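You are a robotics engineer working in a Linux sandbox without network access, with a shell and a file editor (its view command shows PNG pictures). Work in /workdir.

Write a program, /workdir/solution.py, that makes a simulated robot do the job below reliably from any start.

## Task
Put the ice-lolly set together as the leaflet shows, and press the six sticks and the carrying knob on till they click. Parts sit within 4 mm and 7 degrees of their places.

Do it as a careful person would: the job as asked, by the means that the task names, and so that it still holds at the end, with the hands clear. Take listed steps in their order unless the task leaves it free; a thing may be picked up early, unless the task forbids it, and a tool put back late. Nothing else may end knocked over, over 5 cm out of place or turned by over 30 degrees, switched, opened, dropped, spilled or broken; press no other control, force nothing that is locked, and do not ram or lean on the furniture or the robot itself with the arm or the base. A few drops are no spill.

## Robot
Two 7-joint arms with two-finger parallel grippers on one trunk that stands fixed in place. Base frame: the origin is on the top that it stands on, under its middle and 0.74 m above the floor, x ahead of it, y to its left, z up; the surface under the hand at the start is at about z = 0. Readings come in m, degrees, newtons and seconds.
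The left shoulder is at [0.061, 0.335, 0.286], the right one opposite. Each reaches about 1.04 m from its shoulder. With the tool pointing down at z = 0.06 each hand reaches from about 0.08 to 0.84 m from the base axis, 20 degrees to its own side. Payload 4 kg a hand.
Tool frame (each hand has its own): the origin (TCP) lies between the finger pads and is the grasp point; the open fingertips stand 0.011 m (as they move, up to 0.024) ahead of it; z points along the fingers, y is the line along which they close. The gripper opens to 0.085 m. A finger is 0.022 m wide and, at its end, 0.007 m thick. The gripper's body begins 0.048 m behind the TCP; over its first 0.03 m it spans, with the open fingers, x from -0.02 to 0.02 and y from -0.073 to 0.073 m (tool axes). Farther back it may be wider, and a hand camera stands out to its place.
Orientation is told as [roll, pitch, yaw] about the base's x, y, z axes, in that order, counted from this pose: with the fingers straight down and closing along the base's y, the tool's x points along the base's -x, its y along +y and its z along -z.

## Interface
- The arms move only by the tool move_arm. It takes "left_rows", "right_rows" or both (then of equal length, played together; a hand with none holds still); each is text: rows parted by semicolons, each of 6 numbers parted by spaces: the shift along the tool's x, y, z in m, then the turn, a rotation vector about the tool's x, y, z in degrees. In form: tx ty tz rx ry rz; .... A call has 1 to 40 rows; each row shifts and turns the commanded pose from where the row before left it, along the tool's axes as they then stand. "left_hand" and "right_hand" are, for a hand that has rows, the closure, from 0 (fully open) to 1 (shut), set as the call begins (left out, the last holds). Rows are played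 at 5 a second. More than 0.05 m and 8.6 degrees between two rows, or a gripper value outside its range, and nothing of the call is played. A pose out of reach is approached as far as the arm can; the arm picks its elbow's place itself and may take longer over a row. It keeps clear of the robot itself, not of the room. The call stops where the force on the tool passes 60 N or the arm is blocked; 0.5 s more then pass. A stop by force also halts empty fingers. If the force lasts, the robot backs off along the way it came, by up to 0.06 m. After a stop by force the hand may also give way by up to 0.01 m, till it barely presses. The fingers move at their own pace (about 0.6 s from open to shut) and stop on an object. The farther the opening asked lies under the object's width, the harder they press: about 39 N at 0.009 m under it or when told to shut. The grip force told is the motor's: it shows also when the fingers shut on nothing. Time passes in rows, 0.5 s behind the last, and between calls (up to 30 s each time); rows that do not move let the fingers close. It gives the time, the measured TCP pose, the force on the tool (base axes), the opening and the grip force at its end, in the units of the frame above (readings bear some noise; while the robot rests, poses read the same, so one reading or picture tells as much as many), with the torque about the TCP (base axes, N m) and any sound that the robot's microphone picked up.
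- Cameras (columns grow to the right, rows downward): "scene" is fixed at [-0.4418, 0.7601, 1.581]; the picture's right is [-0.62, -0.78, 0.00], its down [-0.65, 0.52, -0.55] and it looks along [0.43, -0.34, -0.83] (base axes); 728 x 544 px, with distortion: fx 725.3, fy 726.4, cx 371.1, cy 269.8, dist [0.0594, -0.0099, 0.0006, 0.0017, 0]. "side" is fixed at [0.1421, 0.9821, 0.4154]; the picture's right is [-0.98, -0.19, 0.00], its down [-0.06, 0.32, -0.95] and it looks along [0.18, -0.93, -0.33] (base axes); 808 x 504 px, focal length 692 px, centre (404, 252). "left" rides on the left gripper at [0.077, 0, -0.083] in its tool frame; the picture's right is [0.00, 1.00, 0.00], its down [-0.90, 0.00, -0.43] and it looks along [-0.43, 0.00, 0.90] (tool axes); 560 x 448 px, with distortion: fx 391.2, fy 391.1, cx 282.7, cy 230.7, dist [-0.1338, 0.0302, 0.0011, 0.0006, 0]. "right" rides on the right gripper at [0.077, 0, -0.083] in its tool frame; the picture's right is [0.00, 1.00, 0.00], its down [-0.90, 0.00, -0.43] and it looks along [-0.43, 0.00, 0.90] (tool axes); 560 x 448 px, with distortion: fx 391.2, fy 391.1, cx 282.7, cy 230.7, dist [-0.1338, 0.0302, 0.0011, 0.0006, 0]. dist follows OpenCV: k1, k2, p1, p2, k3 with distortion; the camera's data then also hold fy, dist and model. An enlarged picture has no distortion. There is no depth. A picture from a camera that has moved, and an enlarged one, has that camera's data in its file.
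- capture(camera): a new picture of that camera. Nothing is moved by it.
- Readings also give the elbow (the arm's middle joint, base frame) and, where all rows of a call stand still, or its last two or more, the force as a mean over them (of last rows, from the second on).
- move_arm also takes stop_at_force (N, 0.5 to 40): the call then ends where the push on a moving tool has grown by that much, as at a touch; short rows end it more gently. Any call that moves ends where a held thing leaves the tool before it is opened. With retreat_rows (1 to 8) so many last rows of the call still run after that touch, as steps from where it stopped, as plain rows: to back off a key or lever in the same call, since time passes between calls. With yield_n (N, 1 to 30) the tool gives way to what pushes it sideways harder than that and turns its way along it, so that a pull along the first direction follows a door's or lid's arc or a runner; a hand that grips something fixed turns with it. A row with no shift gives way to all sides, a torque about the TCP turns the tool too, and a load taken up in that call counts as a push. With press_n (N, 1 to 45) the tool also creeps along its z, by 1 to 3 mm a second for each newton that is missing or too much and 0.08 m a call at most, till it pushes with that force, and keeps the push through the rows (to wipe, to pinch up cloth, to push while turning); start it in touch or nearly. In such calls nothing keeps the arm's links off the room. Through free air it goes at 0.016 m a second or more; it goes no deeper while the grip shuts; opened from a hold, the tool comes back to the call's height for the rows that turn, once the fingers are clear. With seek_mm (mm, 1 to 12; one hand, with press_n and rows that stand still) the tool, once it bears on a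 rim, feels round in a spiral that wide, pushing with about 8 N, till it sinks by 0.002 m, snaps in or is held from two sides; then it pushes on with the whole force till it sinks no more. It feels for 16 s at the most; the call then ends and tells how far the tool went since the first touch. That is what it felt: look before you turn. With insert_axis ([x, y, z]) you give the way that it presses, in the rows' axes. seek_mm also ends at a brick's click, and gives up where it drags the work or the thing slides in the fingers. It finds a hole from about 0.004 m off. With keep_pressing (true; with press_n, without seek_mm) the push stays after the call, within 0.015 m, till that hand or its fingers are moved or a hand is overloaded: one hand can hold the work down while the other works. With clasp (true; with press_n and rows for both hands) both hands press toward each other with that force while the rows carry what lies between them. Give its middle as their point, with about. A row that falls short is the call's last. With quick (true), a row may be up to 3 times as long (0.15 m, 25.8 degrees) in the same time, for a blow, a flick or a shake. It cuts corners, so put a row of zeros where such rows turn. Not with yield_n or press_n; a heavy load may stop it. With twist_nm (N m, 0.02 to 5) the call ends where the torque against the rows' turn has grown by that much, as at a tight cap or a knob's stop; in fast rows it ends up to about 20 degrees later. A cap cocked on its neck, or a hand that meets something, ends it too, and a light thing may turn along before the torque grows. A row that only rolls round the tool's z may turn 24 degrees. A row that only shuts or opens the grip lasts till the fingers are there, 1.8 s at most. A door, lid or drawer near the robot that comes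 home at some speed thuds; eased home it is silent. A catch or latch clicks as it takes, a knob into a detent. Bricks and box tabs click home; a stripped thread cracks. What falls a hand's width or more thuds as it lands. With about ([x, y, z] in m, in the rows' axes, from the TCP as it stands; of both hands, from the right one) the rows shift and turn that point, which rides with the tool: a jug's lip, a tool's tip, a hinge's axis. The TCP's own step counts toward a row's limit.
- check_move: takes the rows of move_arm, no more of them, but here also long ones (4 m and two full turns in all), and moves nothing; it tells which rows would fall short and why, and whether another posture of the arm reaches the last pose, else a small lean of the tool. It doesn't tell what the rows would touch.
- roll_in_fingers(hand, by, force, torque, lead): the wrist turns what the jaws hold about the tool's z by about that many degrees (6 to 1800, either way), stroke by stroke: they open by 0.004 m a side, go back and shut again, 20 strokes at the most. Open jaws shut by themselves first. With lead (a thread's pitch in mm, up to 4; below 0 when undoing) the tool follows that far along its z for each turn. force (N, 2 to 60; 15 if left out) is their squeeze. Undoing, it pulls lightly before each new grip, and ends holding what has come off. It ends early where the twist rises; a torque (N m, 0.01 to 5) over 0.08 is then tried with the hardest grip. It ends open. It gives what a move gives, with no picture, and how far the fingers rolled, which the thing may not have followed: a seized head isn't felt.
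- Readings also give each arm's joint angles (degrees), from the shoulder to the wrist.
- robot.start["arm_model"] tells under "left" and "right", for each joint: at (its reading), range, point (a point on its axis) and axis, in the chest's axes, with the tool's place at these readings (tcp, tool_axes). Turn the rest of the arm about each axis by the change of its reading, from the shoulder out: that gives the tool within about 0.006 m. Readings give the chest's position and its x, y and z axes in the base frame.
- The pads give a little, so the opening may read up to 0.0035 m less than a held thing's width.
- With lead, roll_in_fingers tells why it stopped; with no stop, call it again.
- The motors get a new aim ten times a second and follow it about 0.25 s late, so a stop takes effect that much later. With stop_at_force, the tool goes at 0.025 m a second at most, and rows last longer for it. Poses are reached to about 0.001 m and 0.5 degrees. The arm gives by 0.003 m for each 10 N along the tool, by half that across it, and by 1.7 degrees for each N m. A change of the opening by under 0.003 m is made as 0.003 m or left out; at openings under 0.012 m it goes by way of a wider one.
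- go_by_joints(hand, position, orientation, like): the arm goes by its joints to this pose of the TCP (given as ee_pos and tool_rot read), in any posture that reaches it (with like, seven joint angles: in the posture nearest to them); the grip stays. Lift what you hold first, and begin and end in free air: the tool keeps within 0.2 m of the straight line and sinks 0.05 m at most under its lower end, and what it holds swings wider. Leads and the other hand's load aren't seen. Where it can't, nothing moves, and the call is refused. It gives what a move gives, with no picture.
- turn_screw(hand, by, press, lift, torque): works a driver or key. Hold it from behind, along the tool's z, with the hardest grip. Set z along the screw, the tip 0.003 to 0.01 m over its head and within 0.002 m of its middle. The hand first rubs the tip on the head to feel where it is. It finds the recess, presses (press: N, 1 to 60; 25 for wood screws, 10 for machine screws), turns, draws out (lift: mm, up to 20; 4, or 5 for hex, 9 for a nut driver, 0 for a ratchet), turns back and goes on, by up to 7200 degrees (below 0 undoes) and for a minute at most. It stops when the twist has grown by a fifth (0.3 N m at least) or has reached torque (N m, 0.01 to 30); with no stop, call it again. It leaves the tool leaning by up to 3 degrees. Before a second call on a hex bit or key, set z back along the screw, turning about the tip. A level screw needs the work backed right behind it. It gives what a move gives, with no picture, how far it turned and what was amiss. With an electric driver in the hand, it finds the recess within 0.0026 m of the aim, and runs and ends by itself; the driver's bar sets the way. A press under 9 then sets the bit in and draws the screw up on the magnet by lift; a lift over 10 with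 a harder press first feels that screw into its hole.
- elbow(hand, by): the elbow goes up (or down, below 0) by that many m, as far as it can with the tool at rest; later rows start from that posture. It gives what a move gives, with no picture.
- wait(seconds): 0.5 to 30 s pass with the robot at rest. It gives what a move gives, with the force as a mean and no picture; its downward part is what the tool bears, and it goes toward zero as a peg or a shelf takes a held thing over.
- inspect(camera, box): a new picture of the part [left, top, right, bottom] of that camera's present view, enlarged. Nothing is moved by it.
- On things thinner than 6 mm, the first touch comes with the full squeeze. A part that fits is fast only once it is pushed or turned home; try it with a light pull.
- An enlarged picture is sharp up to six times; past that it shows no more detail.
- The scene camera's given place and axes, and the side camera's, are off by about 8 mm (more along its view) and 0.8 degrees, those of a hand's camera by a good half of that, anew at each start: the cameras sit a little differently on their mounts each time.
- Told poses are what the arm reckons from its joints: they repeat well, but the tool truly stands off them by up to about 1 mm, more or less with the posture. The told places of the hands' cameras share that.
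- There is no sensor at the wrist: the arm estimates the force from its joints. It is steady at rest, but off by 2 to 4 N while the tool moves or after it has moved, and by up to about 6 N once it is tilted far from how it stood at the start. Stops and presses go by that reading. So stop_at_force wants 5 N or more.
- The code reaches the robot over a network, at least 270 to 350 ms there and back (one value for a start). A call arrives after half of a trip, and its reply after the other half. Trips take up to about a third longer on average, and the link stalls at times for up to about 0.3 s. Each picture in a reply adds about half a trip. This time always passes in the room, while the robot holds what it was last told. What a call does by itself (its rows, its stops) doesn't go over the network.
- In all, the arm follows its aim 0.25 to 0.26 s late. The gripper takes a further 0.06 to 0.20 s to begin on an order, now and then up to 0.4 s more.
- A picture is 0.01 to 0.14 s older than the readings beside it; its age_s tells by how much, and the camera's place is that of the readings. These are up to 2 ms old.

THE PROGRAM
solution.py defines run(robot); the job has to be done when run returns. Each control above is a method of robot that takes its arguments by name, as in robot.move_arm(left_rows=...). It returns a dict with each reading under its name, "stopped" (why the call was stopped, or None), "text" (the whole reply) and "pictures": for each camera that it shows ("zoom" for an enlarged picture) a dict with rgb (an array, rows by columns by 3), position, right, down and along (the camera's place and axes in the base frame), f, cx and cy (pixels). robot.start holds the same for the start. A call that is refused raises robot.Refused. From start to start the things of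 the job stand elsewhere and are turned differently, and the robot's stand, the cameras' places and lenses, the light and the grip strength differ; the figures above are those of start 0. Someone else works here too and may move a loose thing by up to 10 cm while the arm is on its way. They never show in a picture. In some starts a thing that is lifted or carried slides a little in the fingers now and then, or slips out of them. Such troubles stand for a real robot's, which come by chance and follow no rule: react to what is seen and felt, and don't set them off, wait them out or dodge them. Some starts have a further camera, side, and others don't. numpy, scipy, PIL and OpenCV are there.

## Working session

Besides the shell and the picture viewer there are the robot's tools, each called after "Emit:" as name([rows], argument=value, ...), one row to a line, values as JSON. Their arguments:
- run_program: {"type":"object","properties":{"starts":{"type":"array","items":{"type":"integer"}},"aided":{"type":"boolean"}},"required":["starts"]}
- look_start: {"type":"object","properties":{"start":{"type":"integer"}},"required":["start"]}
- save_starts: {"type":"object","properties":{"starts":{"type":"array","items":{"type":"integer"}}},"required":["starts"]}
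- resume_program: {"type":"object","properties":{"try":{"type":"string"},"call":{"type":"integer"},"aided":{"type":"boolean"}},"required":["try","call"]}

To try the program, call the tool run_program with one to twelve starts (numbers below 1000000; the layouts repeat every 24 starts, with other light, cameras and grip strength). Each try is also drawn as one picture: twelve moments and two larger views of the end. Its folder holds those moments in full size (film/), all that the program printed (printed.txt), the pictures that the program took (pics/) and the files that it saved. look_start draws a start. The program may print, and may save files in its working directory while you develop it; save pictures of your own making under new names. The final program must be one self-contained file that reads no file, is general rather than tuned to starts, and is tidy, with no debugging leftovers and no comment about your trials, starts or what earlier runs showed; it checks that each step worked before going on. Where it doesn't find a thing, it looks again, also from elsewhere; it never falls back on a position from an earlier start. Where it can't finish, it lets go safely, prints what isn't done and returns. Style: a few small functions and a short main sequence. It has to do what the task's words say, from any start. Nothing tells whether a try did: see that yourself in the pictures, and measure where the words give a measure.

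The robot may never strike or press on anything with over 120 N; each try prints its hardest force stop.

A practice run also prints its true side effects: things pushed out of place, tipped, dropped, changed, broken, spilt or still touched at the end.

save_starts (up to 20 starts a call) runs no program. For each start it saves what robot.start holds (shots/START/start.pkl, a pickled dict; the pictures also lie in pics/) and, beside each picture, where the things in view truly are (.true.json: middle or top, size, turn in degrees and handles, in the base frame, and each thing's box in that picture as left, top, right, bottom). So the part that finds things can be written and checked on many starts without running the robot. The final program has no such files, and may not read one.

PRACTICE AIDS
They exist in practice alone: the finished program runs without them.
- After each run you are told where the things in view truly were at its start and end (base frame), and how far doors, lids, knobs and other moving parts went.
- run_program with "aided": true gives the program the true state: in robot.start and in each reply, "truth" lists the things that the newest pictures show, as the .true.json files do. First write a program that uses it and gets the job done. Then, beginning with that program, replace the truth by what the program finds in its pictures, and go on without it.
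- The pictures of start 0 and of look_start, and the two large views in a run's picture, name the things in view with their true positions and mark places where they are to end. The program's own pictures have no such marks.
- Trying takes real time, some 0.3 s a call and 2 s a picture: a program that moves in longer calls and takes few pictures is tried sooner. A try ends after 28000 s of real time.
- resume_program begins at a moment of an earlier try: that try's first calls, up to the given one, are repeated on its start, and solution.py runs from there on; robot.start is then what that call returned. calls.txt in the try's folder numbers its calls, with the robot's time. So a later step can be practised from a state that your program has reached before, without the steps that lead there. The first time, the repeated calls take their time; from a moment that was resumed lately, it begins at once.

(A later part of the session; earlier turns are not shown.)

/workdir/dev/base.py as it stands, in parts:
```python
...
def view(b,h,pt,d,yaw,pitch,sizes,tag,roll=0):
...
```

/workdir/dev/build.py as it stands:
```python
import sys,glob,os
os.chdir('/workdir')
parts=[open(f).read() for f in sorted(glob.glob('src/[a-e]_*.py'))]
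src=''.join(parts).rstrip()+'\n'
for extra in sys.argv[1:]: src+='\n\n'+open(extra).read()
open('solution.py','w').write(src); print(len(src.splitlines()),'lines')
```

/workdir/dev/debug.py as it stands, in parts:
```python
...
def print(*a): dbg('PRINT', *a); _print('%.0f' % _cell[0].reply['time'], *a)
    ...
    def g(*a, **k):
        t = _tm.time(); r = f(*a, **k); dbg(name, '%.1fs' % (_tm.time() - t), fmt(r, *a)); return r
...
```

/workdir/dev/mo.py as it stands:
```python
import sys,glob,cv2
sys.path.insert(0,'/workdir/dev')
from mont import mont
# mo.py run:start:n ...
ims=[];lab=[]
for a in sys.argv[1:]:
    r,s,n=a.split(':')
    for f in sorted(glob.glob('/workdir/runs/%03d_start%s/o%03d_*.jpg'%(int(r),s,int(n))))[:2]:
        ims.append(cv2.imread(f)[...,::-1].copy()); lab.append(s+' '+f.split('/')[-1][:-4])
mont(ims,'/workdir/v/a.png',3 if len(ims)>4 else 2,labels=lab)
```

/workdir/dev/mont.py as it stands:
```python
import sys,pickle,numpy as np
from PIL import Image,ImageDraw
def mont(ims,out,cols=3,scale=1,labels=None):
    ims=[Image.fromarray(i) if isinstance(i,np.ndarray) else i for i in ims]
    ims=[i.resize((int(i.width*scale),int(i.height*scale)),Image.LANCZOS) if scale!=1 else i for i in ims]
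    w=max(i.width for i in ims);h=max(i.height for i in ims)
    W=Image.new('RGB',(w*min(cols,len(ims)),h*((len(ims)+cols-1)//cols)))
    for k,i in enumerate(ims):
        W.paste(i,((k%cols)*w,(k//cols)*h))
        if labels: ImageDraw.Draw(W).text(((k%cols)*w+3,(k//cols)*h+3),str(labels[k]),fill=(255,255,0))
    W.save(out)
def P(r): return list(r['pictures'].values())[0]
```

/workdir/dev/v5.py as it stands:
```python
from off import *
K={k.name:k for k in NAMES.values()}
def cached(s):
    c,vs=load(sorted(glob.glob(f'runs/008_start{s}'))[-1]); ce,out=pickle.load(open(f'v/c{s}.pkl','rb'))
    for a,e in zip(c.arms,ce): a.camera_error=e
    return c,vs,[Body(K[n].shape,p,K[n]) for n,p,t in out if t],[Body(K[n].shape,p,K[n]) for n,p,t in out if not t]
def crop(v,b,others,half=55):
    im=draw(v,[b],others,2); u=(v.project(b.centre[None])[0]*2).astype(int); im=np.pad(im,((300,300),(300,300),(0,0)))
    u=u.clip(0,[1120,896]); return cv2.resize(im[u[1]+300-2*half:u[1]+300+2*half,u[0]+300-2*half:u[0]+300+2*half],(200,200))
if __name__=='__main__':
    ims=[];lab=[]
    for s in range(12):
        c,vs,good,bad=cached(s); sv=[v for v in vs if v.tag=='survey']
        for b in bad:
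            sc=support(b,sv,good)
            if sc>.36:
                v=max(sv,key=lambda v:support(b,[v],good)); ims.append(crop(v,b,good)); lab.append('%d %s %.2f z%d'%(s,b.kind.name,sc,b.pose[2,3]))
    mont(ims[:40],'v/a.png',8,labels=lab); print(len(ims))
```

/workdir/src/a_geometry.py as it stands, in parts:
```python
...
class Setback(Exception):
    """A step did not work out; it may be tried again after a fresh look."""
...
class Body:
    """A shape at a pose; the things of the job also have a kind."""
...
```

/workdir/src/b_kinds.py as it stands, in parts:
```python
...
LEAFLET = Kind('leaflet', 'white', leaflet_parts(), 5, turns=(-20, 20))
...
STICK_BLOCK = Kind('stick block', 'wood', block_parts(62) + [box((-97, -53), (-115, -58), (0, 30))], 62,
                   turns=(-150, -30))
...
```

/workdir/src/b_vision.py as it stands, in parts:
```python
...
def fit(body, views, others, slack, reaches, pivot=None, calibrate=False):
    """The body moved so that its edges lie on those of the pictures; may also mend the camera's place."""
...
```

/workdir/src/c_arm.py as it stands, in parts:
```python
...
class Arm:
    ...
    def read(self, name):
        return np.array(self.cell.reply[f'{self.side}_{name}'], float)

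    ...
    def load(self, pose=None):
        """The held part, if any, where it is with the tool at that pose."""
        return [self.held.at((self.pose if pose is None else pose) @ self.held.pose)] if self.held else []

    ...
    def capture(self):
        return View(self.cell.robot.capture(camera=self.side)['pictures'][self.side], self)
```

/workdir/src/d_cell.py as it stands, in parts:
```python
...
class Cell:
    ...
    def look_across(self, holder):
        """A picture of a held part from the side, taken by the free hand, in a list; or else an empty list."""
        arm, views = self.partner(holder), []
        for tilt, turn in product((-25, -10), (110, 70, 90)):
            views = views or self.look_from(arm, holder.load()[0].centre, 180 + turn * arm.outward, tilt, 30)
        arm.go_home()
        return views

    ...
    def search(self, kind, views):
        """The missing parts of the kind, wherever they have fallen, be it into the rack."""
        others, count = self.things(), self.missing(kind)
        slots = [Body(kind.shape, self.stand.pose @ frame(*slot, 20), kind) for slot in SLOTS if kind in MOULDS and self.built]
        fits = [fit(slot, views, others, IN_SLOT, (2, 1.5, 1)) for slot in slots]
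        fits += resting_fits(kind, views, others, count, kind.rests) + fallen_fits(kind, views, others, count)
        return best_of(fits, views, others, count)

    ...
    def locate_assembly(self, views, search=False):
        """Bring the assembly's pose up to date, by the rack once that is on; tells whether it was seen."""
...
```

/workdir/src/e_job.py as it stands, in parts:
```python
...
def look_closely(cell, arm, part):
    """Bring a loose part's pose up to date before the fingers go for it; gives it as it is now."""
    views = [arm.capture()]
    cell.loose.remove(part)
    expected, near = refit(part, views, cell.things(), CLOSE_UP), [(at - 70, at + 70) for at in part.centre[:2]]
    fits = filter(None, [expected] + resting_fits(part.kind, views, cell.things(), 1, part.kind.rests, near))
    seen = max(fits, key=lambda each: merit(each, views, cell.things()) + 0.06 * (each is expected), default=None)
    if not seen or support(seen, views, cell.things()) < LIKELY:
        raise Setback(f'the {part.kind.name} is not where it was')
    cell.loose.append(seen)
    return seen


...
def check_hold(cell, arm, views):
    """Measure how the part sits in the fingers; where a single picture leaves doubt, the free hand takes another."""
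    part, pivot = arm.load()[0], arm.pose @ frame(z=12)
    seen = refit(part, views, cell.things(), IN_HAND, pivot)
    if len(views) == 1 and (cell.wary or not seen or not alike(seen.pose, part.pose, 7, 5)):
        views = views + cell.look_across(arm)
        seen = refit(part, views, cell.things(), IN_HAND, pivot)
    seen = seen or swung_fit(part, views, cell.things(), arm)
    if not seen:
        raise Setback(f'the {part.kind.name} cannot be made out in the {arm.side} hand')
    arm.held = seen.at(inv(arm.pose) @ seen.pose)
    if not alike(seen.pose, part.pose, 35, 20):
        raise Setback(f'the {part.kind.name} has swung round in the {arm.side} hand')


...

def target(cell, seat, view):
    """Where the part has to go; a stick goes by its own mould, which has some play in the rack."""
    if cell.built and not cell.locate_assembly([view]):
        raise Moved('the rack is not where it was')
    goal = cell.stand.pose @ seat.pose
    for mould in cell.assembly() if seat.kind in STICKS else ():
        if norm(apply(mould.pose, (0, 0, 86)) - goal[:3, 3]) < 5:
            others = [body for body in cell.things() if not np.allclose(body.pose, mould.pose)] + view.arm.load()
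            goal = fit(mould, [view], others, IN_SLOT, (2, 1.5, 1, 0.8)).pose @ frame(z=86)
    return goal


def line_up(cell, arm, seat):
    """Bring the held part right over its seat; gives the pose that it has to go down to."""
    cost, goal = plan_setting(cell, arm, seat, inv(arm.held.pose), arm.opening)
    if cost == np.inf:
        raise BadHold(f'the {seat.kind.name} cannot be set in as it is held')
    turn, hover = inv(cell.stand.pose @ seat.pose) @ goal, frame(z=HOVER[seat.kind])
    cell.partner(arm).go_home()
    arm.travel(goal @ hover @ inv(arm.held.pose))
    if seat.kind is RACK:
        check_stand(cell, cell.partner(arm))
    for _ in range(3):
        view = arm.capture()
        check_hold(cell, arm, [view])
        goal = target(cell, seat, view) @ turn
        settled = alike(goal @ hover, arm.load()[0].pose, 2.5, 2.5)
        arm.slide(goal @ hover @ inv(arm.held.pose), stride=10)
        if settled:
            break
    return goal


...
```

View /workdir/v/a.png

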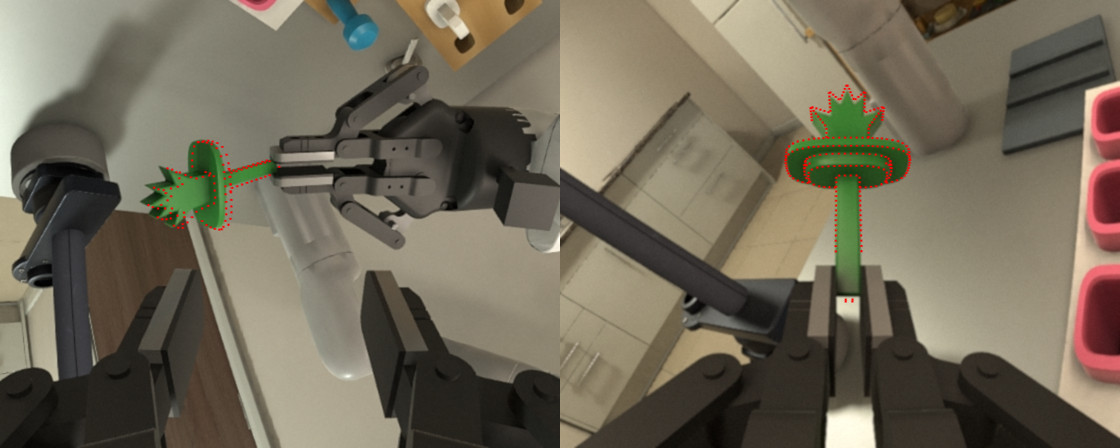

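```bash
cd /workdir; python3 - <<'E'
import sys; sys.path.insert(0,'dev'); from sub import *
sub('e_', """part.pose, 35, 20):
        raise Setback(f'the {part.kind.name} has swung round in the {arm.side} hand')""", """part.pose, 20, 12):
        raise Setback(f'the {part.kind.name} has slid in the {arm.side} hand')""")
E
python3 dev/mo.py 16:44:667 16:45:633; dev/L 16 45 1378 1520 150 | grep -v go_by | grep "refit\|PRINT"
```

```text
642  1378 refit knob v633 sup 0.64 d 4.0 3.2 1.6 4.1 -6.5 0.0 at 334.7 74.5 140.1 3.9 -6.5 59.9
642  1378 refit rack v633 sup 0.12 NONE at 335.3 69.9 84.4 -0.0 -0.0 -90.1
642  1378 PRINT the rack is not where it was
660  1405 refit rack v650 sup 0.58 d 0.7 -0.1 0.1 -0.0 0.0 -0.1 at 335.2 69.2 84.5 -0.0 -0.0 -90.2
667  1419 refit knob v667 sup 0.52 d -1.1 -0.1 -1.3 0.5 -0.3 0.0 at 333.9 68.2 137.5 0.5 0.1 -0.2
676  1443 refit knob v667 sup 0.53 d -1.2 -0.2 -1.4 0.4 -0.2 0.0 at 333.8 68.2 137.4 0.5 0.1 -0.2
676  1443 refit rack v667 sup 0.60 d -0.7 1.0 0.1 0.0 -0.0 0.1 at 336.2 69.9 84.6 -0.0 -0.0 -90.1
678  1445 refit knob v678 sup 0.53 d 0.3 0.2 0.3 0.0 -0.2 0.0 at 336.4 69.6 138.9 -0.1 -0.4 -0.1
687  1469 refit knob v678 sup 0.53 d 0.4 0.3 0.5 0.0 -0.2 0.0 at 336.6 69.7 139.1 -0.1 -0.4 -0.1
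687  1469 refit rack v678 sup 0.55 d -0.0 -0.1 0.1 0.0 -0.0 0.0 at 336.1 70.0 84.7 -0.0 -0.0 -90.1
694  1481 refit rack v694 sup 0.60 d -2.1 -1.0 0.1 -0.0 -0.0 -0.1 at 335.1 72.1 84.8 -0.0 -0.0 -90.2
694  1481 refit knob v694 sup 0.52 d 0.3 -1.1 -0.3 -0.5 -0.5 -0.0 at 334.1 71.8 110.5 -0.5 -0.5 -90.2
698  1489 PRINT The set is put together.
```

View /workdir/v/a.png

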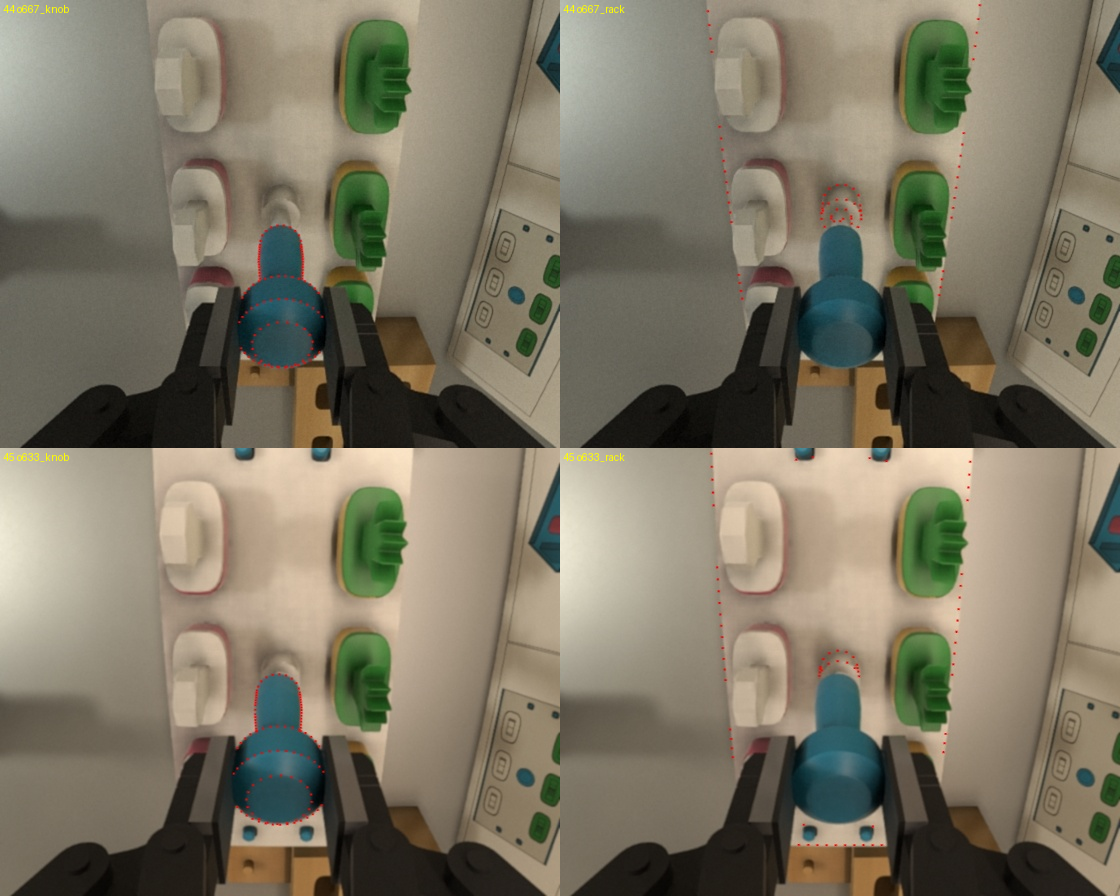

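```bash
cd /workdir; python3 - <<'E'
import sys; sys.path.insert(0,'dev'); from sub import *
sub('e_', '''    """Measure how the part sits in the fingers; where a single picture leaves doubt, the free hand takes another."""''',
 '''    """Measure how the part sits in the fingers; in doubt, a picture by the free hand is added to a single one."""''')
sub('e_', "        views = views + cell.look_across(arm)\n", "        views += cell.look_across(arm)\n")
sub('e_', '''def target(cell, seat, view):''', '''def target(cell, seat, views):''')
sub('e_', '''    if cell.built and not cell.locate_assembly([view]):''', '''    if cell.built and not (cell.locate_assembly(views[:1]) or cell.locate_assembly(views)):''')
sub('e_', '''mould.pose)] + view.arm.load()
            goal = fit(mould, [view], others''', '''mould.pose)] + views[0].arm.load()
            goal = fit(mould, views[:1], others''')
sub('e_', '''        view = arm.capture()
        check_hold(cell, arm, [view])
        goal = target(cell, seat, view) @ turn''', '''        views = [arm.capture()]
        check_hold(cell, arm, views)
        goal = target(cell, seat, views) @ turn''')
E
for s in 26 27 28 32 33; do grep "refit rack.*NONE" runs/014_start$s/log.txt | head -2 | cut -c1-150; done; python3 dev/build.py dev/debug.py dev/inject.py
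```

```text
425   911 refit rack v425 sup 0.04 NONE at 327.2 70.5 84.6 0.0 -0.0 -90.3
443   941 refit rack v433 sup 0.03 NONE at 327.2 70.5 84.6 0.0 -0.0 -90.3
237   502 refit rack v237 sup 0.02 NONE at 334.4 68.4 84.8 -0.0 -0.0 -89.9
255   528 refit rack v245 sup 0.03 NONE at 334.4 68.4 84.8 -0.0 -0.0 -89.9
347   701 refit rack v321 sup 0.06 NONE at 328.7 35.9 84.1 -0.0 -0.0 -87.5
358   750 refit rack v358 sup 0.03 NONE at 328.7 35.9 84.1 -0.0 -0.0 -87.5
485  1027 refit rack v485 sup 0.05 NONE at 336.0 69.8 84.5 0.0 0.0 -89.9
511  1078 refit rack v511 sup 0.03 NONE at 327.0 70.6 84.5 0.0 0.0 -92.5
528  1146 refit rack v528 sup 0.10 NONE at 356.9 27.8 84.4 0.0 0.0 -103.9
545  1173 refit rack v535 sup 0.07 NONE at 356.9 27.8 84.4 0.0 0.0 -103.9
1659 lines
```

Emit:
run_program(starts=[51,52,53,57,58,59])

```text
start 51: the program ran to its end; ended at 1591 s after 710 calls; force stops 0; side effects: none; picture: runs/018_start51/film.png
truly, at the start (base frame, m): lolly stand middle [0.335, 0.07, 0.049], turned -90.0 degrees; lolly rack middle [0.22, 0.335, 0.037], turned -92.0 degrees; pink lolly mould middle [0.337, 0.514, 0.043], turned 115.0 degrees; pink lolly mould middle [0.516, 0.348, 0.043], turned -44.0 degrees; pink lolly mould middle [0.139, 0.112, 0.043], turned -21.0 degrees; yellow lolly mould middle [0.469, 0.163, 0.043], turned 9.0 degrees; yellow lolly mould middle [0.482, 0.44, 0.043], turned -1.0 degrees; yellow lolly mould middle [0.436, 0.265, 0.051], turned -90.0 degrees; white lolly stick middle [0.375, -0.2, 0.055], turned -90.0 degrees; white lolly stick middle [0.206, -0.133, 0.015], turned -116.0 degrees; green lolly stick middle [0.151, 0.019, 0.015], turned 179.0 degrees; green lolly stick middle [0.222, -0.253, 0.015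], turned 61.0 degrees; green lolly stick middle [0.462, 0.002, 0.015], turned -110.0 degrees; carrying knob middle [0.311, -0.125, 0.061], turned -90.0 degrees; leaflet middle [0.608, 0.083, 0.133], turned -89.0 degrees; stick block middle [0.378, -0.2, 0.031], turned -90.0 degrees
truly, at the end (base frame, m): lolly stand middle [0.336, 0.073, 0.049], turned -90.0 degrees; lolly rack middle [0.336, 0.074, 0.104], turned -90.0 degrees; pink lolly mould middle [0.296, 0.139, 0.064], turned -91.0 degrees; pink lolly mould middle [0.296, 0.074, 0.064], turned -90.0 degrees; pink lolly mould middle [0.296, 0.009, 0.064], turned -89.0 degrees; yellow lolly mould middle [0.376, 0.008, 0.064], turned -91.0 degrees; yellow lolly mould middle [0.376, 0.141, 0.064], turned -90.0 degrees; yellow lolly mould middle [0.376, 0.073, 0.064], turned -90.0 degrees; white lolly stick middle [0.296, 0.141, 0.1], turned -91.0 degrees; white lolly stick middle [0.296, 0.074, 0.101], turned 90.0 degrees; white lolly stick middle [0.296, 0.01, 0.1], turned 91.0 degrees; green lolly stick middle [0.376, 0.008, 0.101], turned 91.0 degrees; green lolly stick middle [0.376, 0.075, 0.101], turned 90.0 degrees; green lolly stick middle [0.376, 0.141, 0.101], turned 90.0 degrees; carrying knob middle [0.336, 0.074, 0.142], turned -91.0 degrees
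494 the green stick lies otherwise than it seemed
929 the white stick has to be laid down in the open first
970 injected drop
1225 injected drop
1591 The set is put together.
real 2249

start 52: the program ran to its end; ended at 1426 s after 658 calls; force stops 0; side effects: none; picture: runs/018_start52/film.png
truly, at the start (base frame, m): lolly stand middle [0.332, 0.036, 0.049], turned -87.0 degrees; lolly rack middle [0.228, 0.306, 0.037], turned -96.0 degrees; pink lolly mould middle [0.428, 0.448, 0.043], turned -128.0 degrees; pink lolly mould middle [0.364, 0.236, 0.051], turned -88.0 degrees; pink lolly mould middle [0.535, 0.311, 0.043], turned 44.0 degrees; yellow lolly mould middle [0.456, 0.082, 0.043], turned -90.0 degrees; yellow lolly mould middle [0.624, 0.341, 0.043], turned -74.0 degrees; yellow lolly mould middle [0.222, -0.017, 0.043], turned 74.0 degrees; white lolly stick middle [0.375, -0.25, 0.055], turned -90.0 degrees; white lolly stick middle [0.55, -0.252, 0.015], turned -175.0 degrees; white lolly stick middle [0.148, -0.131, 0.015], turned -47.0 degrees; green lolly stick middle [0.462, -0.04, 0.015], turned -36.0 degrees; green lolly stick middle [0.322, -0.354, 0.015], turned -140.0 degrees; green lolly stick middle [0.471, -0.411, 0.015], turned 67.0 degrees; carrying knob middle [0.311, -0.175, 0.061], turned -90.0 degrees; stick block middle [0.378, -0.25, 0.031], turned -90.0 degrees
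truly, at the end (base frame, m): lolly stand middle [0.333, 0.036, 0.049], turned -87.0 degrees; lolly rack middle [0.333, 0.036, 0.104], turned -87.0 degrees; pink lolly mould middle [0.289, 0.1, 0.064], turned 92.0 degrees; pink lolly mould middle [0.292, 0.035, 0.064], turned -86.0 degrees; pink lolly mould middle [0.297, -0.032, 0.064], turned -87.0 degrees; yellow lolly mould middle [0.373, 0.038, 0.064], turned -88.0 degrees; yellow lolly mould middle [0.37, 0.103, 0.064], turned -87.0 degrees; yellow lolly mould middle [0.377, -0.028, 0.064], turned 93.0 degrees; white lolly stick middle [0.297, -0.032, 0.1], turned -87.0 degrees; white lolly stick middle [0.292, 0.033, 0.1], turned 94.0 degrees; white lolly stick middle [0.289, 0.102, 0.1], turned 92.0 degrees; green lolly stick middle [0.37, 0.104, 0.101], turned 94.0 degrees; green lolly stick middle [0.377, -0.027, 0.101], turned 93.0 degrees; green lolly stick middle [0.373, 0.036, 0.101], turned 94.0 degrees; carrying knob middle [0.333, 0.036, 0.142], turned -85.0 degrees; leaflet middle [0.596, 0.248, 0.833], turned -90.0 degrees
689 the green stick has to be laid down in the open first
731 injected drop
901 injected drop
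1050 the green stick lies otherwise than it seemed
1426 The set is put together.
real 1975

start 53: the program ran to its end; ended at 1397 s after 660 calls; force stops 0; side effects: none; picture: runs/018_start53/film.png
truly, at the start (base frame, m): lolly stand middle [0.335, 0.07, 0.049], turned -90.0 degrees; lolly rack middle [0.23, 0.341, 0.037], turned -103.0 degrees; pink lolly mould middle [0.625, 0.394, 0.043], turned -143.0 degrees; pink lolly mould middle [0.366, 0.26, 0.051], turned -99.0 degrees; pink lolly mould middle [0.522, 0.322, 0.043], turned 80.0 degrees; yellow lolly mould middle [0.457, 0.145, 0.043], turned 102.0 degrees; yellow lolly mould middle [0.331, 0.545, 0.043], turned 47.0 degrees; yellow lolly mould middle [0.473, 0.539, 0.043], turned -36.0 degrees; white lolly stick middle [0.375, -0.2, 0.055], turned -90.0 degrees; white lolly stick middle [0.338, -0.386, 0.015], turned -112.0 degrees; white lolly stick middle [0.551, -0.272, 0.015], turned -40.0 degrees; green lolly stick middle [0.141, 0.01, 0.015], turned 45.0 degrees; green lolly stick middle [0.267, -0.218, 0.015], turned 10.0 degrees; green lolly stick middle [0.455, 0.052, 0.015], turned 165.0 degrees; carrying knob middle [0.311, -0.125, 0.061], turned -90.0 degrees; stick block middle [0.378, -0.2, 0.031], turned -90.0 degrees
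truly, at the end (base frame, m): lolly stand middle [0.338, 0.068, 0.049], turned -90.0 degrees; lolly rack middle [0.338, 0.068, 0.104], turned -90.0 degrees; pink lolly mould middle [0.298, 0.001, 0.064], turned -90.0 degrees; pink lolly mould middle [0.298, 0.067, 0.064], turned -91.0 degrees; pink lolly mould middle [0.299, 0.134, 0.064], turned -90.0 degrees; yellow lolly mould middle [0.378, 0.067, 0.064], turned 90.0 degrees; yellow lolly mould middle [0.379, 0.133, 0.064], turned -90.0 degrees; yellow lolly mould middle [0.379, 0.001, 0.064], turned -90.0 degrees; white lolly stick middle [0.299, 0.134, 0.1], turned -89.0 degrees; white lolly stick middle [0.298, 0.001, 0.1], turned 89.0 degrees; white lolly stick middle [0.298, 0.066, 0.1], turned 88.0 degrees; green lolly stick middle [0.379, 0.001, 0.101], turned 89.0 degrees; green lolly stick middle [0.379, 0.134, 0.101], turned 89.0 degrees; green lolly stick middle [0.378, 0.068, 0.101], turned 89.0 degrees; carrying knob middle [0.338, 0.068, 0.142], turned -91.0 degrees; leaflet middle [0.596, 0.298, 0.833], turned -90.0 degrees
210 injected drop
640 injected drop
1397 The set is put together.
real 2101

start 57: the program ran to its end; ended at 1760 s after 798 calls; force stops 0; side effects: none; picture: runs/018_start57/film.png
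truly, at the start (base frame, m): lolly stand middle [0.357, 0.023, 0.049], turned -104.0 degrees; lolly rack middle [0.23, 0.325, 0.037], turned -85.0 degrees; pink lolly mould middle [0.374, 0.365, 0.051], turned -90.0 degrees; pink lolly mould middle [0.532, 0.332, 0.043], turned -143.0 degrees; pink lolly mould middle [0.436, 0.29, 0.051], turned -90.0 degrees; yellow lolly mould middle [0.466, 0.42, 0.043], turned -148.0 degrees; yellow lolly mould middle [0.345, 0.484, 0.043], turned 89.0 degrees; yellow lolly mould middle [0.436, 0.215, 0.051], turned -90.0 degrees; white lolly stick middle [0.375, -0.25, 0.055], turned -90.0 degrees; white lolly stick middle [0.437, -0.175, 0.055], turned -90.0 degrees; white lolly stick middle [0.467, -0.431, 0.015], turned 83.0 degrees; green lolly stick middle [0.238, -0.318, 0.014], turned -120.0 degrees; green lolly stick middle [0.195, -0.237, 0.015], turned -139.0 degrees; green lolly stick middle [0.272, -0.312, 0.015], turned -51.0 degrees; carrying knob middle [0.311, -0.175, 0.061], turned -90.0 degrees; mould block middle [0.405, 0.29, 0.018], turned -90.0 degrees
truly, at the end (base frame, m): lolly stand middle [0.358, 0.024, 0.049], turned -104.0 degrees; lolly rack middle [0.359, 0.024, 0.104], turned -104.0 degrees; pink lolly mould middle [0.32, 0.035, 0.064], turned -104.0 degrees; pink lolly mould middle [0.336, 0.098, 0.064], turned 75.0 degrees; pink lolly mould middle [0.304, -0.03, 0.064], turned -104.0 degrees; yellow lolly mould middle [0.397, 0.016, 0.064], turned -103.0 degrees; yellow lolly mould middle [0.382, -0.049, 0.064], turned -105.0 degrees; yellow lolly mould middle [0.415, 0.078, 0.064], turned -103.0 degrees; white lolly stick middle [0.305, -0.028, 0.1], turned -104.0 degrees; white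 lolly stick middle [0.336, 0.099, 0.101], turned -105.0 degrees; white lolly stick middle [0.32, 0.035, 0.1], turned 76.0 degrees; green lolly stick middle [0.415, 0.079, 0.101], turned 77.0 degrees; green lolly stick middle [0.398, 0.017, 0.101], turned 77.0 degrees; green lolly stick middle [0.383, -0.048, 0.101], turned -105.0 degrees; carrying knob middle [0.359, 0.024, 0.142], turned -77.0 degrees; leaflet middle [0.596, 0.248, 0.833], turned -90.0 degrees
281 injected drop
776 injected drop
1137 the green stick has to be laid down in the open first
1179 a part slipped out of the fingers
1760 The set is put together.
real 2604

start 58: the program ran to its end; ended at 1458 s after 667 calls; force stops 0; side effects: none; picture: runs/018_start58/film.png
truly, at the start (base frame, m): lolly stand middle [0.343, 0.036, 0.049], turned -87.0 degrees; lolly rack middle [0.221, 0.327, 0.037], turned -106.0 degrees; pink lolly mould middle [0.606, 0.313, 0.043], turned 67.0 degrees; pink lolly mould middle [0.374, 0.215, 0.051], turned -90.0 degrees; pink lolly mould middle [0.39, 0.472, 0.043], turned 149.0 degrees; yellow lolly mould middle [0.506, 0.256, 0.043], turned 133.0 degrees; yellow lolly mould middle [0.45, 0.079, 0.043], turned -74.0 degrees; yellow lolly mould middle [0.206, 0.092, 0.043], turned 102.0 degrees; white lolly stick middle [0.362, -0.24, 0.055], turned -89.0 degrees; white lolly stick middle [0.177, -0.21, 0.015], turned 10.0 degrees; white lolly stick middle [0.42, -0.397, 0.015], turned 67.0 degrees; green lolly stick middle [0.39, -0.458, 0.015], turned -80.0 degrees; green lolly stick middle [0.168, -0.059, 0.015], turned 107.0 degrees; green lolly stick middle [0.505, -0.324, 0.015], turned -117.0 degrees; carrying knob middle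 [0.297, -0.166, 0.061], turned -89.0 degrees; stick block middle [0.364, -0.24, 0.031], turned -89.0 degrees
truly, at the end (base frame, m): lolly stand middle [0.345, 0.036, 0.049], turned -87.0 degrees; lolly rack middle [0.345, 0.037, 0.104], turned -87.0 degrees; pink lolly mould middle [0.301, 0.1, 0.064], turned -87.0 degrees; pink lolly mould middle [0.309, -0.03, 0.064], turned -87.0 degrees; pink lolly mould middle [0.305, 0.035, 0.064], turned 92.0 degrees; yellow lolly mould middle [0.383, 0.106, 0.064], turned 92.0 degrees; yellow lolly mould middle [0.386, 0.04, 0.064], turned -88.0 degrees; yellow lolly mould middle [0.389, -0.027, 0.064], turned 93.0 degrees; white lolly stick middle [0.301, 0.101, 0.1], turned -87.0 degrees; white lolly stick middle [0.305, 0.034, 0.1], turned 92.0 degrees; white lolly stick middle [0.309, -0.031, 0.1], turned 93.0 degrees; green lolly stick middle [0.383, 0.105, 0.101], turned 92.0 degrees; green lolly stick middle [0.389, -0.026, 0.101], turned 92.0 degrees; green lolly stick middle [0.386, 0.04, 0.101], turned 92.0 degrees; carrying knob middle [0.345, 0.037, 0.142], turned -85.0 degrees
301 injected drop
668 injected drop
1277 the white stick has to be laid down in the open first
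1457 The set is put together.
real 2218

start 59: the program ran to its end; ended at 1852 s after 842 calls; force stops 0; side effects: none; picture: runs/018_start59/film.png
truly, at the start (base frame, m): lolly stand middle [0.285, 0.07, 0.049], turned -90.0 degrees; lolly rack middle [0.184, 0.365, 0.037], turned -89.0 degrees; pink lolly mould middle [0.404, 0.146, 0.043], turned 44.0 degrees; pink lolly mould middle [0.176, 0.141, 0.043], turned -102.0 degrees; pink lolly mould middle [0.453, 0.33, 0.043], turned 134.0 degrees; yellow lolly mould middle [0.523, 0.382, 0.043], turned -7.0 degrees; yellow lolly mould middle [0.293, 0.602, 0.021], turned -68.0 degrees; yellow lolly mould middle [0.281, 0.493, 0.012], turned 172.0 degrees; white lolly stick middle [0.313, -0.195, 0.055], turned -90.0 degrees; white lolly stick middle [0.189, -0.29, 0.015], turned -159.0 degrees; white lolly stick middle [0.414, -0.361, 0.015], turned -92.0 degrees; green lolly stick middle [0.146, 0.013, 0.015], turned 30.0 degrees; green lolly stick middle [0.446, -0.238, 0.015], turned -3.0 degrees; green lolly stick middle [0.421, 0.009, 0.015], turned 145.0 degrees; carrying knob middle [0.249, -0.12, 0.061], turned -90.0 degrees; stick block middle [0.316, -0.195, 0.031], turned -90.0 degrees
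truly, at the end (base frame, m): lolly stand middle [0.286, 0.07, 0.049], turned -90.0 degrees; lolly rack middle [0.286, 0.071, 0.104], turned -90.0 degrees; pink lolly mould middle [0.246, 0.137, 0.064], turned -90.0 degrees; pink lolly mould middle [0.245, 0.004, 0.064], turned -90.0 degrees; pink lolly mould middle [0.247, 0.072, 0.064], turned 91.0 degrees; yellow lolly mould middle [0.326, 0.072, 0.064], turned -89.0 degrees; yellow lolly mould middle [0.327, 0.138, 0.064], turned 90.0 degrees; yellow lolly mould middle [0.325, 0.006, 0.064], turned 90.0 degrees; white lolly stick middle [0.245, 0.004, 0.101], turned -88.0 degrees; white lolly stick middle [0.247, 0.072, 0.1], turned 91.0 degrees; white lolly stick middle [0.246, 0.137, 0.1], turned -90.0 degrees; green lolly stick middle [0.327, 0.139, 0.101], turned 89.0 degrees; green lolly stick middle [0.325, 0.006, 0.101], turned 91.0 degrees; green lolly stick middle [0.326, 0.071, 0.101], turned 90.0 degrees; carrying knob middle [0.286, 0.071, 0.142], turned -90.0 degrees; leaflet middle [0.546, 0.298, 0.833], turned -90.0 degrees
463 the pink mould has slid in the left hand
810 the green stick has to be laid down in the open first
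813 a part slipped out of the fingers
1054 injected drop
1469 injected drop
1851 The set is put together.
real 2567
```

```bash
cd /workdir; grep -h "leant\|blocked\|refus" runs/018*/log.txt | cut -c1-200 | head; ls runs/018_start59 | grep -v "^[ov][0-9]"; dev/L 18 59 420 520 170 | grep -v go_by | head -40; grep -h -B3 "PRINT.*otherwise" runs/018*/log.txt | cut -c1-200
```

```text
calls.txt
film
film.png
log.txt
pics
printed.txt
solution.py
198   424  .  R 1  329.1 -330.0 594.8 w69.1 F 1.2 0.7 -2.5 
198   424 route 1s ['329.9 329.9 594.8', '350.0 300.0 403.2', '452.3 329.3 181.0']
201   431  .  L 1 _hand=0 452.3 328.9 181.8 w85.3 F -1.1 1.0 0.2 
202   431 refit pink mould v202 sup 0.73 d -0.1 -0.2 -0.0 -0.4 -0.0 -0.9 at 452.1 328.9 -1.3 -0.2 -0.0 133.8
203   434  .  L 2 _hand=0.26 451.7 328.2 130.3 w63.2 F -1.0 -0.4 -0.4 
204   436  .  L 1 force=9 451.8 329.1 96.3 w62.9 F -2.5 -0.1 0.3 
205   438  .  L 1 _hand=0.99 451.9 329.2 97.0 w48.9 F -2.5 -0.1 0.4 
206   440  .  L 5  451.9 329.2 171.8 w48.9 F -1.5 -0.4 -0.6 
206   440 CORRUPT -0.8 0.3 98.3 -0.2 -0.0 89.7
207   441  .  L 3  451.7 328.8 247.1 w48.9 F -0.6 0.9 -1.0 
209   446  .  L 2  245.1 71.8 204.4 w48.9 F -2.1 0.1 -0.1 
210   446 refit pink mould v210 sup 0.69 d -0.4 22.6 3.2 12.6 -0.0 -0.1 at 224.3 70.6 109.1 12.4 0.2 90.2
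213   455  .  R 1 _hand=0 292.6 -55.1 303.5 w85.3 F 0.0 0.5 0.2 
217   463  .  R 1  329.0 -329.6 594.0 w85.3 F 0.7 1.3 -0.7 
217   463 refit pink mould v210 sup 0.66 d -0.6 22.1 3.8 12.8 0.0 -0.4 at 224.8 70.5 109.7 12.6 0.2 89.8
217   463 PRINT the pink mould has slid in the left hand
218   465  . wait R 1 conds=0.5 329.0 -329.6 594.2 w85.3 F 0.6 1.4 -0.6 
220   467  .  L 1  245.0 70.9 203.0 w48.9 F -1.1 0.1 0.2 
221   467 refit pink mould v221 sup 0.59 d 0.1 2.5 -0.5 1.4 -0.0 0.6 at 243.0 70.2 105.2 1.6 -0.0 90.8
224   476  .  R 1 _hand=0 292.2 -57.0 303.3 w85.3 F -0.4 0.3 0.4 
228   484  .  R 1  329.2 -330.2 594.4 w85.3 F 1.1 1.9 -0.9 
228   484 refit pink mould v221 sup 0.52 d 1.6 -0.9 0.4 -0.3 -1.0 -0.2 at 246.4 71.7 106.1 -0.2 -1.0 90.1
228   484 check_hold 23.0s 1.7 0.2 96.4 0.1 -1.0 90.3
228   484 refit rack v221 sup 0.72 d 1.0 -1.4 -0.2 0.0 0.0 0.0 at 284.1 69.7 84.4 -0.0 -0.0 -89.8
228   484 target 0.1s 0.0 0.0 0.0 -0.0 -0.0 0.0
229   486  .  L 1  242.3 71.3 201.4 w48.9 F -1.8 1.0 -0.1 
230   486 refit pink mould v230 sup 0.62 d 0.4 1.9 -1.0 0.7 0.3 0.1 at 242.1 69.6 104.0 0.6 0.3 90.3
233   494  .  R 1 _hand=0 290.0 -57.1 302.6 w85.3 F -0.9 0.3 1.4 
237   502  .  R 1  329.7 -330.0 594.4 w85.3 F 0.7 2.7 -1.5 
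237   502 refit pink mould v230 sup 0.54 d 0.9 0.9 -0.4 0.3 -0.1 0.1 at 243.1 70.1 104.6 0.3 -0.0 90.3
237   502 check_hold 23.0s 0.9 -0.5 96.8 -0.3 -1.0 90.1
237   502 refit rack v230 sup 0.72 d -0.2 0.1 -0.0 -0.0 0.0 -0.0 at 284.2 69.8 84.3 -0.0 -0.0 -89.8
237   502 target 0.2s 0.0 0.0 0.0 0.0 0.0 0.0
238   504  .  L 1  243.1 71.0 202.2 w48.9 F -2.1 0.5 -1.3 
239   508  .  L 2 force=9 242.7 70.7 118.2 w48.9 F -0.3 0.6 2.0 
240   510  .  L 1 _hand=0.34 242.6 70.4 117.5 w55.9 F -1.0 0.4 0.5 
241   511  .  L 2  242.5 70.9 153.2 w55.9 F -1.7 -0.3 -0.2 
242   512  .  L 2 _hand=0 242.7 70.7 202.8 w85.3 F -2.0 0.2 -1.4 
243   512 refit rack v243 sup 0.73 d 0.1 -0.8 -0.1 -0.0 -0.0 -0.1 at 283.4 69.7 84.2 -0.0 -0.0 -89.9
243   512 refit pink mould v243 sup 0.67 d 0.0 -0.5 -0.4 0.3 0.1 0.6 at 242.9 69.6 19.9 0.3 0.1 -89.2
231   492  . go_by_joints L 1  467.2 -2.1 127.6 w69.1 F -0.4 1.7 0.8 q [38,46,0,72,-1,72,-8] ey147 
232   494  .  L 1 _hand=0 466.1 -1.9 108.8 w85.1 F -1.9 1.5 -1.0 q [38,47,0,73,-1,70,-7] ey144 
233   494 refit green stick v233 sup 0.26 d -0.5 0.3 -0.5 0.2 12.1 2.3 at 454.1 6.1 12.9 78.8 0.1 -108.1
233   494 PRINT the green stick lies otherwise than it seemed
--
472  1048  . go_by_joints L 1  597.9 418.4 127.5 w85.2 F -0.6 0.5 2.2 q [-8,42,1,80,2,59,-29] ey374 
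473  1050  .  L 1 _hand=0 597.4 418.8 111.4 w85.2 F 0.9 -0.5 1.1 q [-8,43,1,81,2,57,-29] ey375 
474  1050 refit green stick v474 sup 0.56 d -0.1 0.4 0.3 -0.6 -0.1 1.1 at 598.0 422.8 13.5 -103.1 -0.9 126.9
474  1050 PRINT the green stick lies otherwise than it seemed
```

```bash
cd /workdir; for r in runs/011* runs/017*; do grep -H "PRINT" $r/log.txt | grep -v "put together\|Not done" | head -4 | cut -c6-120; done | head -50; head -c 1500 runs/018_start59/calls.txt
```

```text
011_start12/log.txt:274   579 PRINT the white stick cannot be passed to the other hand as it is held
011_start12/log.txt:282   599 PRINT the white stick is not where it was
011_start13/log.txt:244   524 PRINT the white stick cannot be passed to the other hand as it is held
011_start13/log.txt:263   564 PRINT the fingers met something on their way to the white stick
011_start13/log.txt:273   581 PRINT the fingers met something on their way to the white stick
011_start13/log.txt:293   621 PRINT the fingers met something on their way to the white stick
011_start14/log.txt: 45   117 PRINT the left arm has no clear way
011_start14/log.txt: 47   120 PRINT the left arm has no clear way
011_start14/log.txt: 49   125 PRINT the left arm has no clear way
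011_start14/log.txt:124   262 PRINT the left arm was stopped: stopped in row 6 (left hand): the held thing left the
011_start15/log.txt:157   332 PRINT the left arm was stopped: stopped in row 31 (left hand): the held thing left th
011_start15/log.txt:268   565 PRINT no green stick was found
011_start15/log.txt:288   606 PRINT no green stick was found
011_start15/log.txt:308   646 PRINT no green stick was found
011_start16/log.txt:159   348 PRINT the right arm was stopped: stopped in row 31 (right hand): the arm was blocked 
011_start16/log.txt:162   352 PRINT the right arm was stopped: stopped in row 2 (right hand): the arm was blocked (
011_start16/log.txt:165   356 PRINT the right arm was stopped: stopped in row 2 (right hand): the arm was blocked (
011_start16/log.txt:282   609 PRINT the left arm has no clear way
011_start18/log.txt:152   336 PRINT the right arm was stopped: stopped in row 22 (right hand): the arm was blocked 
011_start18/log.txt:155   341 PRINT the right arm was stopped: stopped in row 2 (right hand): the arm was blocked (
011_start18/log.txt:158   344 PRINT the right arm was stopped: stopped in row 2 (right hand): the arm was blocked; 
011_start18/log.txt:171   372 PRINT the right arm was stopped: stopped in row 17 (right hand): the arm was blocked 
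011_start19/log.txt:179   405 PRINT the left arm was stopped: stopped in row 5 (left hand): the held thing left the
011_start19/log.txt:182   410 PRINT the left arm has no clear way
011_start19/log.txt:184   413 PRINT the left arm has no clear way
011_start19/log.txt:204   450 PRINT the left arm has no clear way
011_start20/log.txt: 44   121 PRINT the left arm has no clear way
011_start20/log.txt: 46   124 PRINT the left arm has no clear way
011_start20/log.txt: 48   128 PRINT the left arm has no clear way
011_start20/log.txt: 50   131 PRINT the left arm has no clear way
011_start21/log.txt: 42   112 PRINT the fingers met something on their way to the green stick
011_start21/log.txt: 63   162 PRINT the left arm was stopped: stopped in row 5 (left hand): the held thing left the
011_start22/log.txt:236   489 PRINT the right arm was stopped: stopped in row 6 (right hand): the held thing left t
011_start22/log.txt:274   563 PRINT no white stick can be taken hold of
011_start22/log.txt:277   571 PRINT no white stick can be taken hold of
011_start22/log.txt:278   573 PRINT no white stick can be taken hold of
011_start23/log.txt: 80   171 PRINT the yellow mould did not go home in its seat
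017_start66/log.txt:377   787 PRINT the white stick cannot be passed to the other hand as it is held
017_start70/log.txt: 76   174 PRINT a part slipped out of the fingers
017_start70/log.txt:386   817 PRINT the green stick cannot be made out in the right hand
017_start70/log.txt:395   831 PRINT the green stick cannot be made out in the right hand
017_start70/log.txt:404   845 PRINT the green stick cannot be made out in the right hand
1 2.5 s move_arm
2 12.0 s go_by_joints
3 19.4 s go_by_joints
4 21.6 s go_by_joints
5 22.6 s move_arm
6 22.9 s capture
7 25.3 s go_by_joints
8 26.4 s move_arm
9 26.7 s capture
10 29.2 s go_by_joints
11 31.5 s go_by_joints
12 32.5 s move_arm
13 32.8 s capture
14 35.1 s go_by_joints
15 36.2 s move_arm
16 36.5 s capture
17 40.5 s go_by_joints
18 41.7 s move_arm
19 42.1 s capture
20 45.0 s go_by_joints
21 46.0 s move_arm
22 46.4 s capture
23 49.4 s go_by_joints
24 52.2 s go_by_joints
25 55.0 s go_by_joints
26 56.0 s move_arm
27 56.3 s capture
28 59.2 s go_by_joints
29 61.7 s go_by_joints
30 62.7 s move_arm
31 63.0 s capture
32 67.1 s go_by_joints
33 69.3 s go_by_joints
34 70.3 s move_arm
35 73.2 s go_by_joints
36 75.0 s move_arm
37 75.3 s capture
38 77.6 s go_by_joints
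39 78.7 s move_arm
40 79.0 s capture
41 81.7 s go_by_joints
42 84.7 s go_by_joints
43 85.7 s move_arm
44 86.0 s capture
45 88.5 s go_by_joints
46 89.5 s move_arm
47 89.8 s capture
48 92.8 s go_by_joints
49 95.3 s go_by_joints
50 96.3 s move_arm
51 96.6 s capture
52 99.3 s go_by_joints
53 100.3 s move_arm
54 100.7 s capture
55 103.7 s go_by_joints
56 106.5 s go_by_joints
57 109.2 s go_by_joints
58 110.2 s move_arm
59 110.5 s capture
60 113.4 s go_by_joints
61 116.0 s go_by_joints
62 117.1 s move_arm
63 117.4 s capture
64 121.6 s go_by_joints
65 124.5 s go_by_joints
66 127.5 s go_by_joints
67 130.0 s go_by_joints
68 132.4 s go_by_joints
69 133.4 s move_arm
70 165.6 s go_by_joints
71 167.8 s go_by_joints
72 169.4 s mov
```

```bash
cd /workdir; export OMP_NUM_THREADS=1 OPENBLAS_NUM_THREADS=1; ls shots/1 shots/1/pics; cat > dev/q3.py <<'E'
from f1 import *
import re
def truth(l):
    T={}
    for f in glob.glob(f'shots/{l}/**/*.true.json',recursive=True):
        d=json.load(open(f)); d=d if isinstance(d,list) else d.get('things',d.get('truth'))
        for t in d:
            if t['name'] in NAMES and t['centre'][2]<.5: T[(t['name'],tuple(t['centre']))]=t
    return list(T.values())
for d in sorted(glob.glob('runs/01[14-9]_*')):
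    run,s=int(d[5:8]),int(d.split('start')[1]); txt=open(d+'/log.txt').read()
    m=re.search(r' *(\d+) +\d+ best white stick',txt)
    if not m: continue
    n=min((k for k in (int(g.split('/v')[-1][:-4]) for g in glob.glob(d+'/v*.pkl')) if k>int(m[1])),default=0)
    if not n: continue
    B=[Body(K[a].shape,p,K[a]) for a,p in pickle.load(open(d+'/v%03d.pkl'%n,'rb'))['things']]; out=[]
    for t in truth(s%24):
        k=NAMES[t['name']]
        if k is LEAFLET: continue
        e=min([norm((b.centre-np.array(t['centre'])*1000)[:2]) for b in B if b.kind is k]+[999])
        if e>(14 if k is STICK_BLOCK else 7): out.append('%s %s e%.0f'%(k.name,np.round(t['centre'][:2],3),e))
    big=[(m[1],m[2],m[3],m[4]) for m in re.finditer(r'\d+ +(\d+) refit (.*?) v\d+ sup (\S+) (NONE)',txt)] if 'INJECT' not in txt else []
    if out or big: print(run,s,out,big[:3])
E
python3 dev/q3.py
```

```text
shots/1:
pics
start.pkl

shots/1/pics:
000_left.json
000_left.png
000_left.true.json
000_right.json
000_right.png
000_right.true.json
000_scene.json
000_scene.png
000_scene.true.json
000_side.json
000_side.png
000_side.true.json
17 66 [] [('821', 'white stick', '0.07', 'NONE')]
17 67 [] [('747', 'white stick', '0.01', 'NONE')]
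17 70 [] [('817', 'green stick', '0.10', 'NONE'), ('831', 'green stick', '0.08', 'NONE'), ('845', 'green stick', '0.08', 'NONE')]
```

```bash
cd /workdir; dev/L 17 67 730 775 170; grep "best white" runs/017_start67/log.txt; for r in runs/01[1-8]*; do awk -v r=$r '/plan_picking/{w=1} /INJECT|slipped|left the/{inj=1} w&&/refit/{w=0; if(!inj && ($0~/NONE/)) print r, $0}' $r/log.txt; done | cut -c1-150
```

```text
371   730  .  R 1 _hand=0.22 256.8 -20.8 226.5 w66.6 F 2.2 -1.0 -1.1 
372   732  .  R 3  291.7 -81.5 227.9 w66.6 F 1.9 -2.4 -1.8 
372   732 route 1s ['291.7 -81.5 227.9', '270.0 -150.0 318.5', '329.2 -330.0 594.9']
373   736  . go_by_joints R 1  269.5 -150.0 318.6 w66.6 F 0.8 -1.6 0.2 
374   739  . go_by_joints R 1  329.3 -330.2 595.5 w66.6 F 0.1 2.3 0.6 
375   740  .  R 1  328.4 -330.1 594.3 w66.6 F -0.8 2.1 1.1 
376   743  . go_by_joints L 1  213.6 48.6 225.0 w9.9 F -0.4 0.1 0.1 
377   746  . go_by_joints L 1  246.0 69.5 237.1 w9.9 F 0.4 0.6 -0.3 
378   747  .  L 2  247.0 68.6 205.6 w9.9 F -0.2 0.6 -0.9 
379   747 refit white stick v379 sup 0.01 NONE at 247.7 69.7 172.5 -0.2 -0.2 90.0
380   751  . go_by_joints R 1  336.5 -245.9 507.6 w66.6 F 0.2 1.2 2.1 
381   754  . go_by_joints R 1  306.6 -169.7 427.0 w66.6 F -0.1 0.1 -0.1 
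382   756  . go_by_joints R 1  247.2 -110.9 357.5 w66.6 F 0.9 0.0 0.5 
383   758  .  R 1 _hand=0 247.3 -110.9 357.5 w85.3 F 1.0 -0.1 0.5 
385   761  . go_by_joints R 1  307.9 -169.6 428.2 w85.3 F -0.7 1.7 0.8 
386   764  . go_by_joints R 1  338.0 -246.5 508.6 w85.3 F -0.8 3.0 1.8 
387   767  . go_by_joints R 1  328.9 -330.2 594.7 w85.3 F 0.4 3.5 0.0 
388   768  .  R 1  328.8 -330.2 594.7 w85.3 F 0.5 3.4 -0.1 
388   768 refit white stick v379 sup 0.28 d -0.6 0.3 -1.0 0.2 -0.2 -0.1 at 247.4 69.1 171.5 0.0 -0.4 90.0
388   768 check_hold 23.2s -0.3 -0.6 34.2 0.1 -0.3 0.2
388   768 refit rack v379 sup 0.31 d -0.5 -2.2 0.0 0.0 -0.0 0.1 at 284.8 70.4 84.5 0.0 0.0 -89.9
388   768 target 0.2s 0.0 0.2 -0.0 -0.0 0.0 0.0
389   770  .  L 1  244.7 70.3 206.4 w9.9 F 0.4 -0.1 -0.8 
390   770 refit white stick v390 sup 0.30 d 4.0 0.9 -0.2 -0.1 -16.9 -1.1 at 244.4 74.2 171.9 0.0 -16.7 88.9
391   773  . go_by_joints R 1  338.0 -246.3 508.2 w85.3 F -1.0 0.4 1.3 
 69   127 best white stick v6 ['0.59 323.2 -408.3 12.9 103.6 -0.8 -46.8', '0.59 325.1 -200.4 61.7 0.0 -0.2 90.2', '0.52 155.2 73.0 11.4 103.6 0.7 0.2']
runs/011_start12 282   599 refit white stick v282 sup 0.08 NONE at 535.2 404.8 13.0 78.0 0.0 45.0
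runs/011_start16 341   732 refit white stick v341 sup 0.18 NONE at 524.8 -315.2 13.0 78.0 0.0 -45.0
runs/015_start37  70   162 refit white stick v70 sup 0.08 NONE at 387.5 -55.3 14.1 78.5 -0.3 -118.8
runs/017_start66 392   821 refit white stick v392 sup 0.07 NONE at 570.0 -237.3 13.7 102.0 0.0 0.0awk: fatal: cannot open file `runs/012_start20/log.txt' for reading: No such file or directory
```

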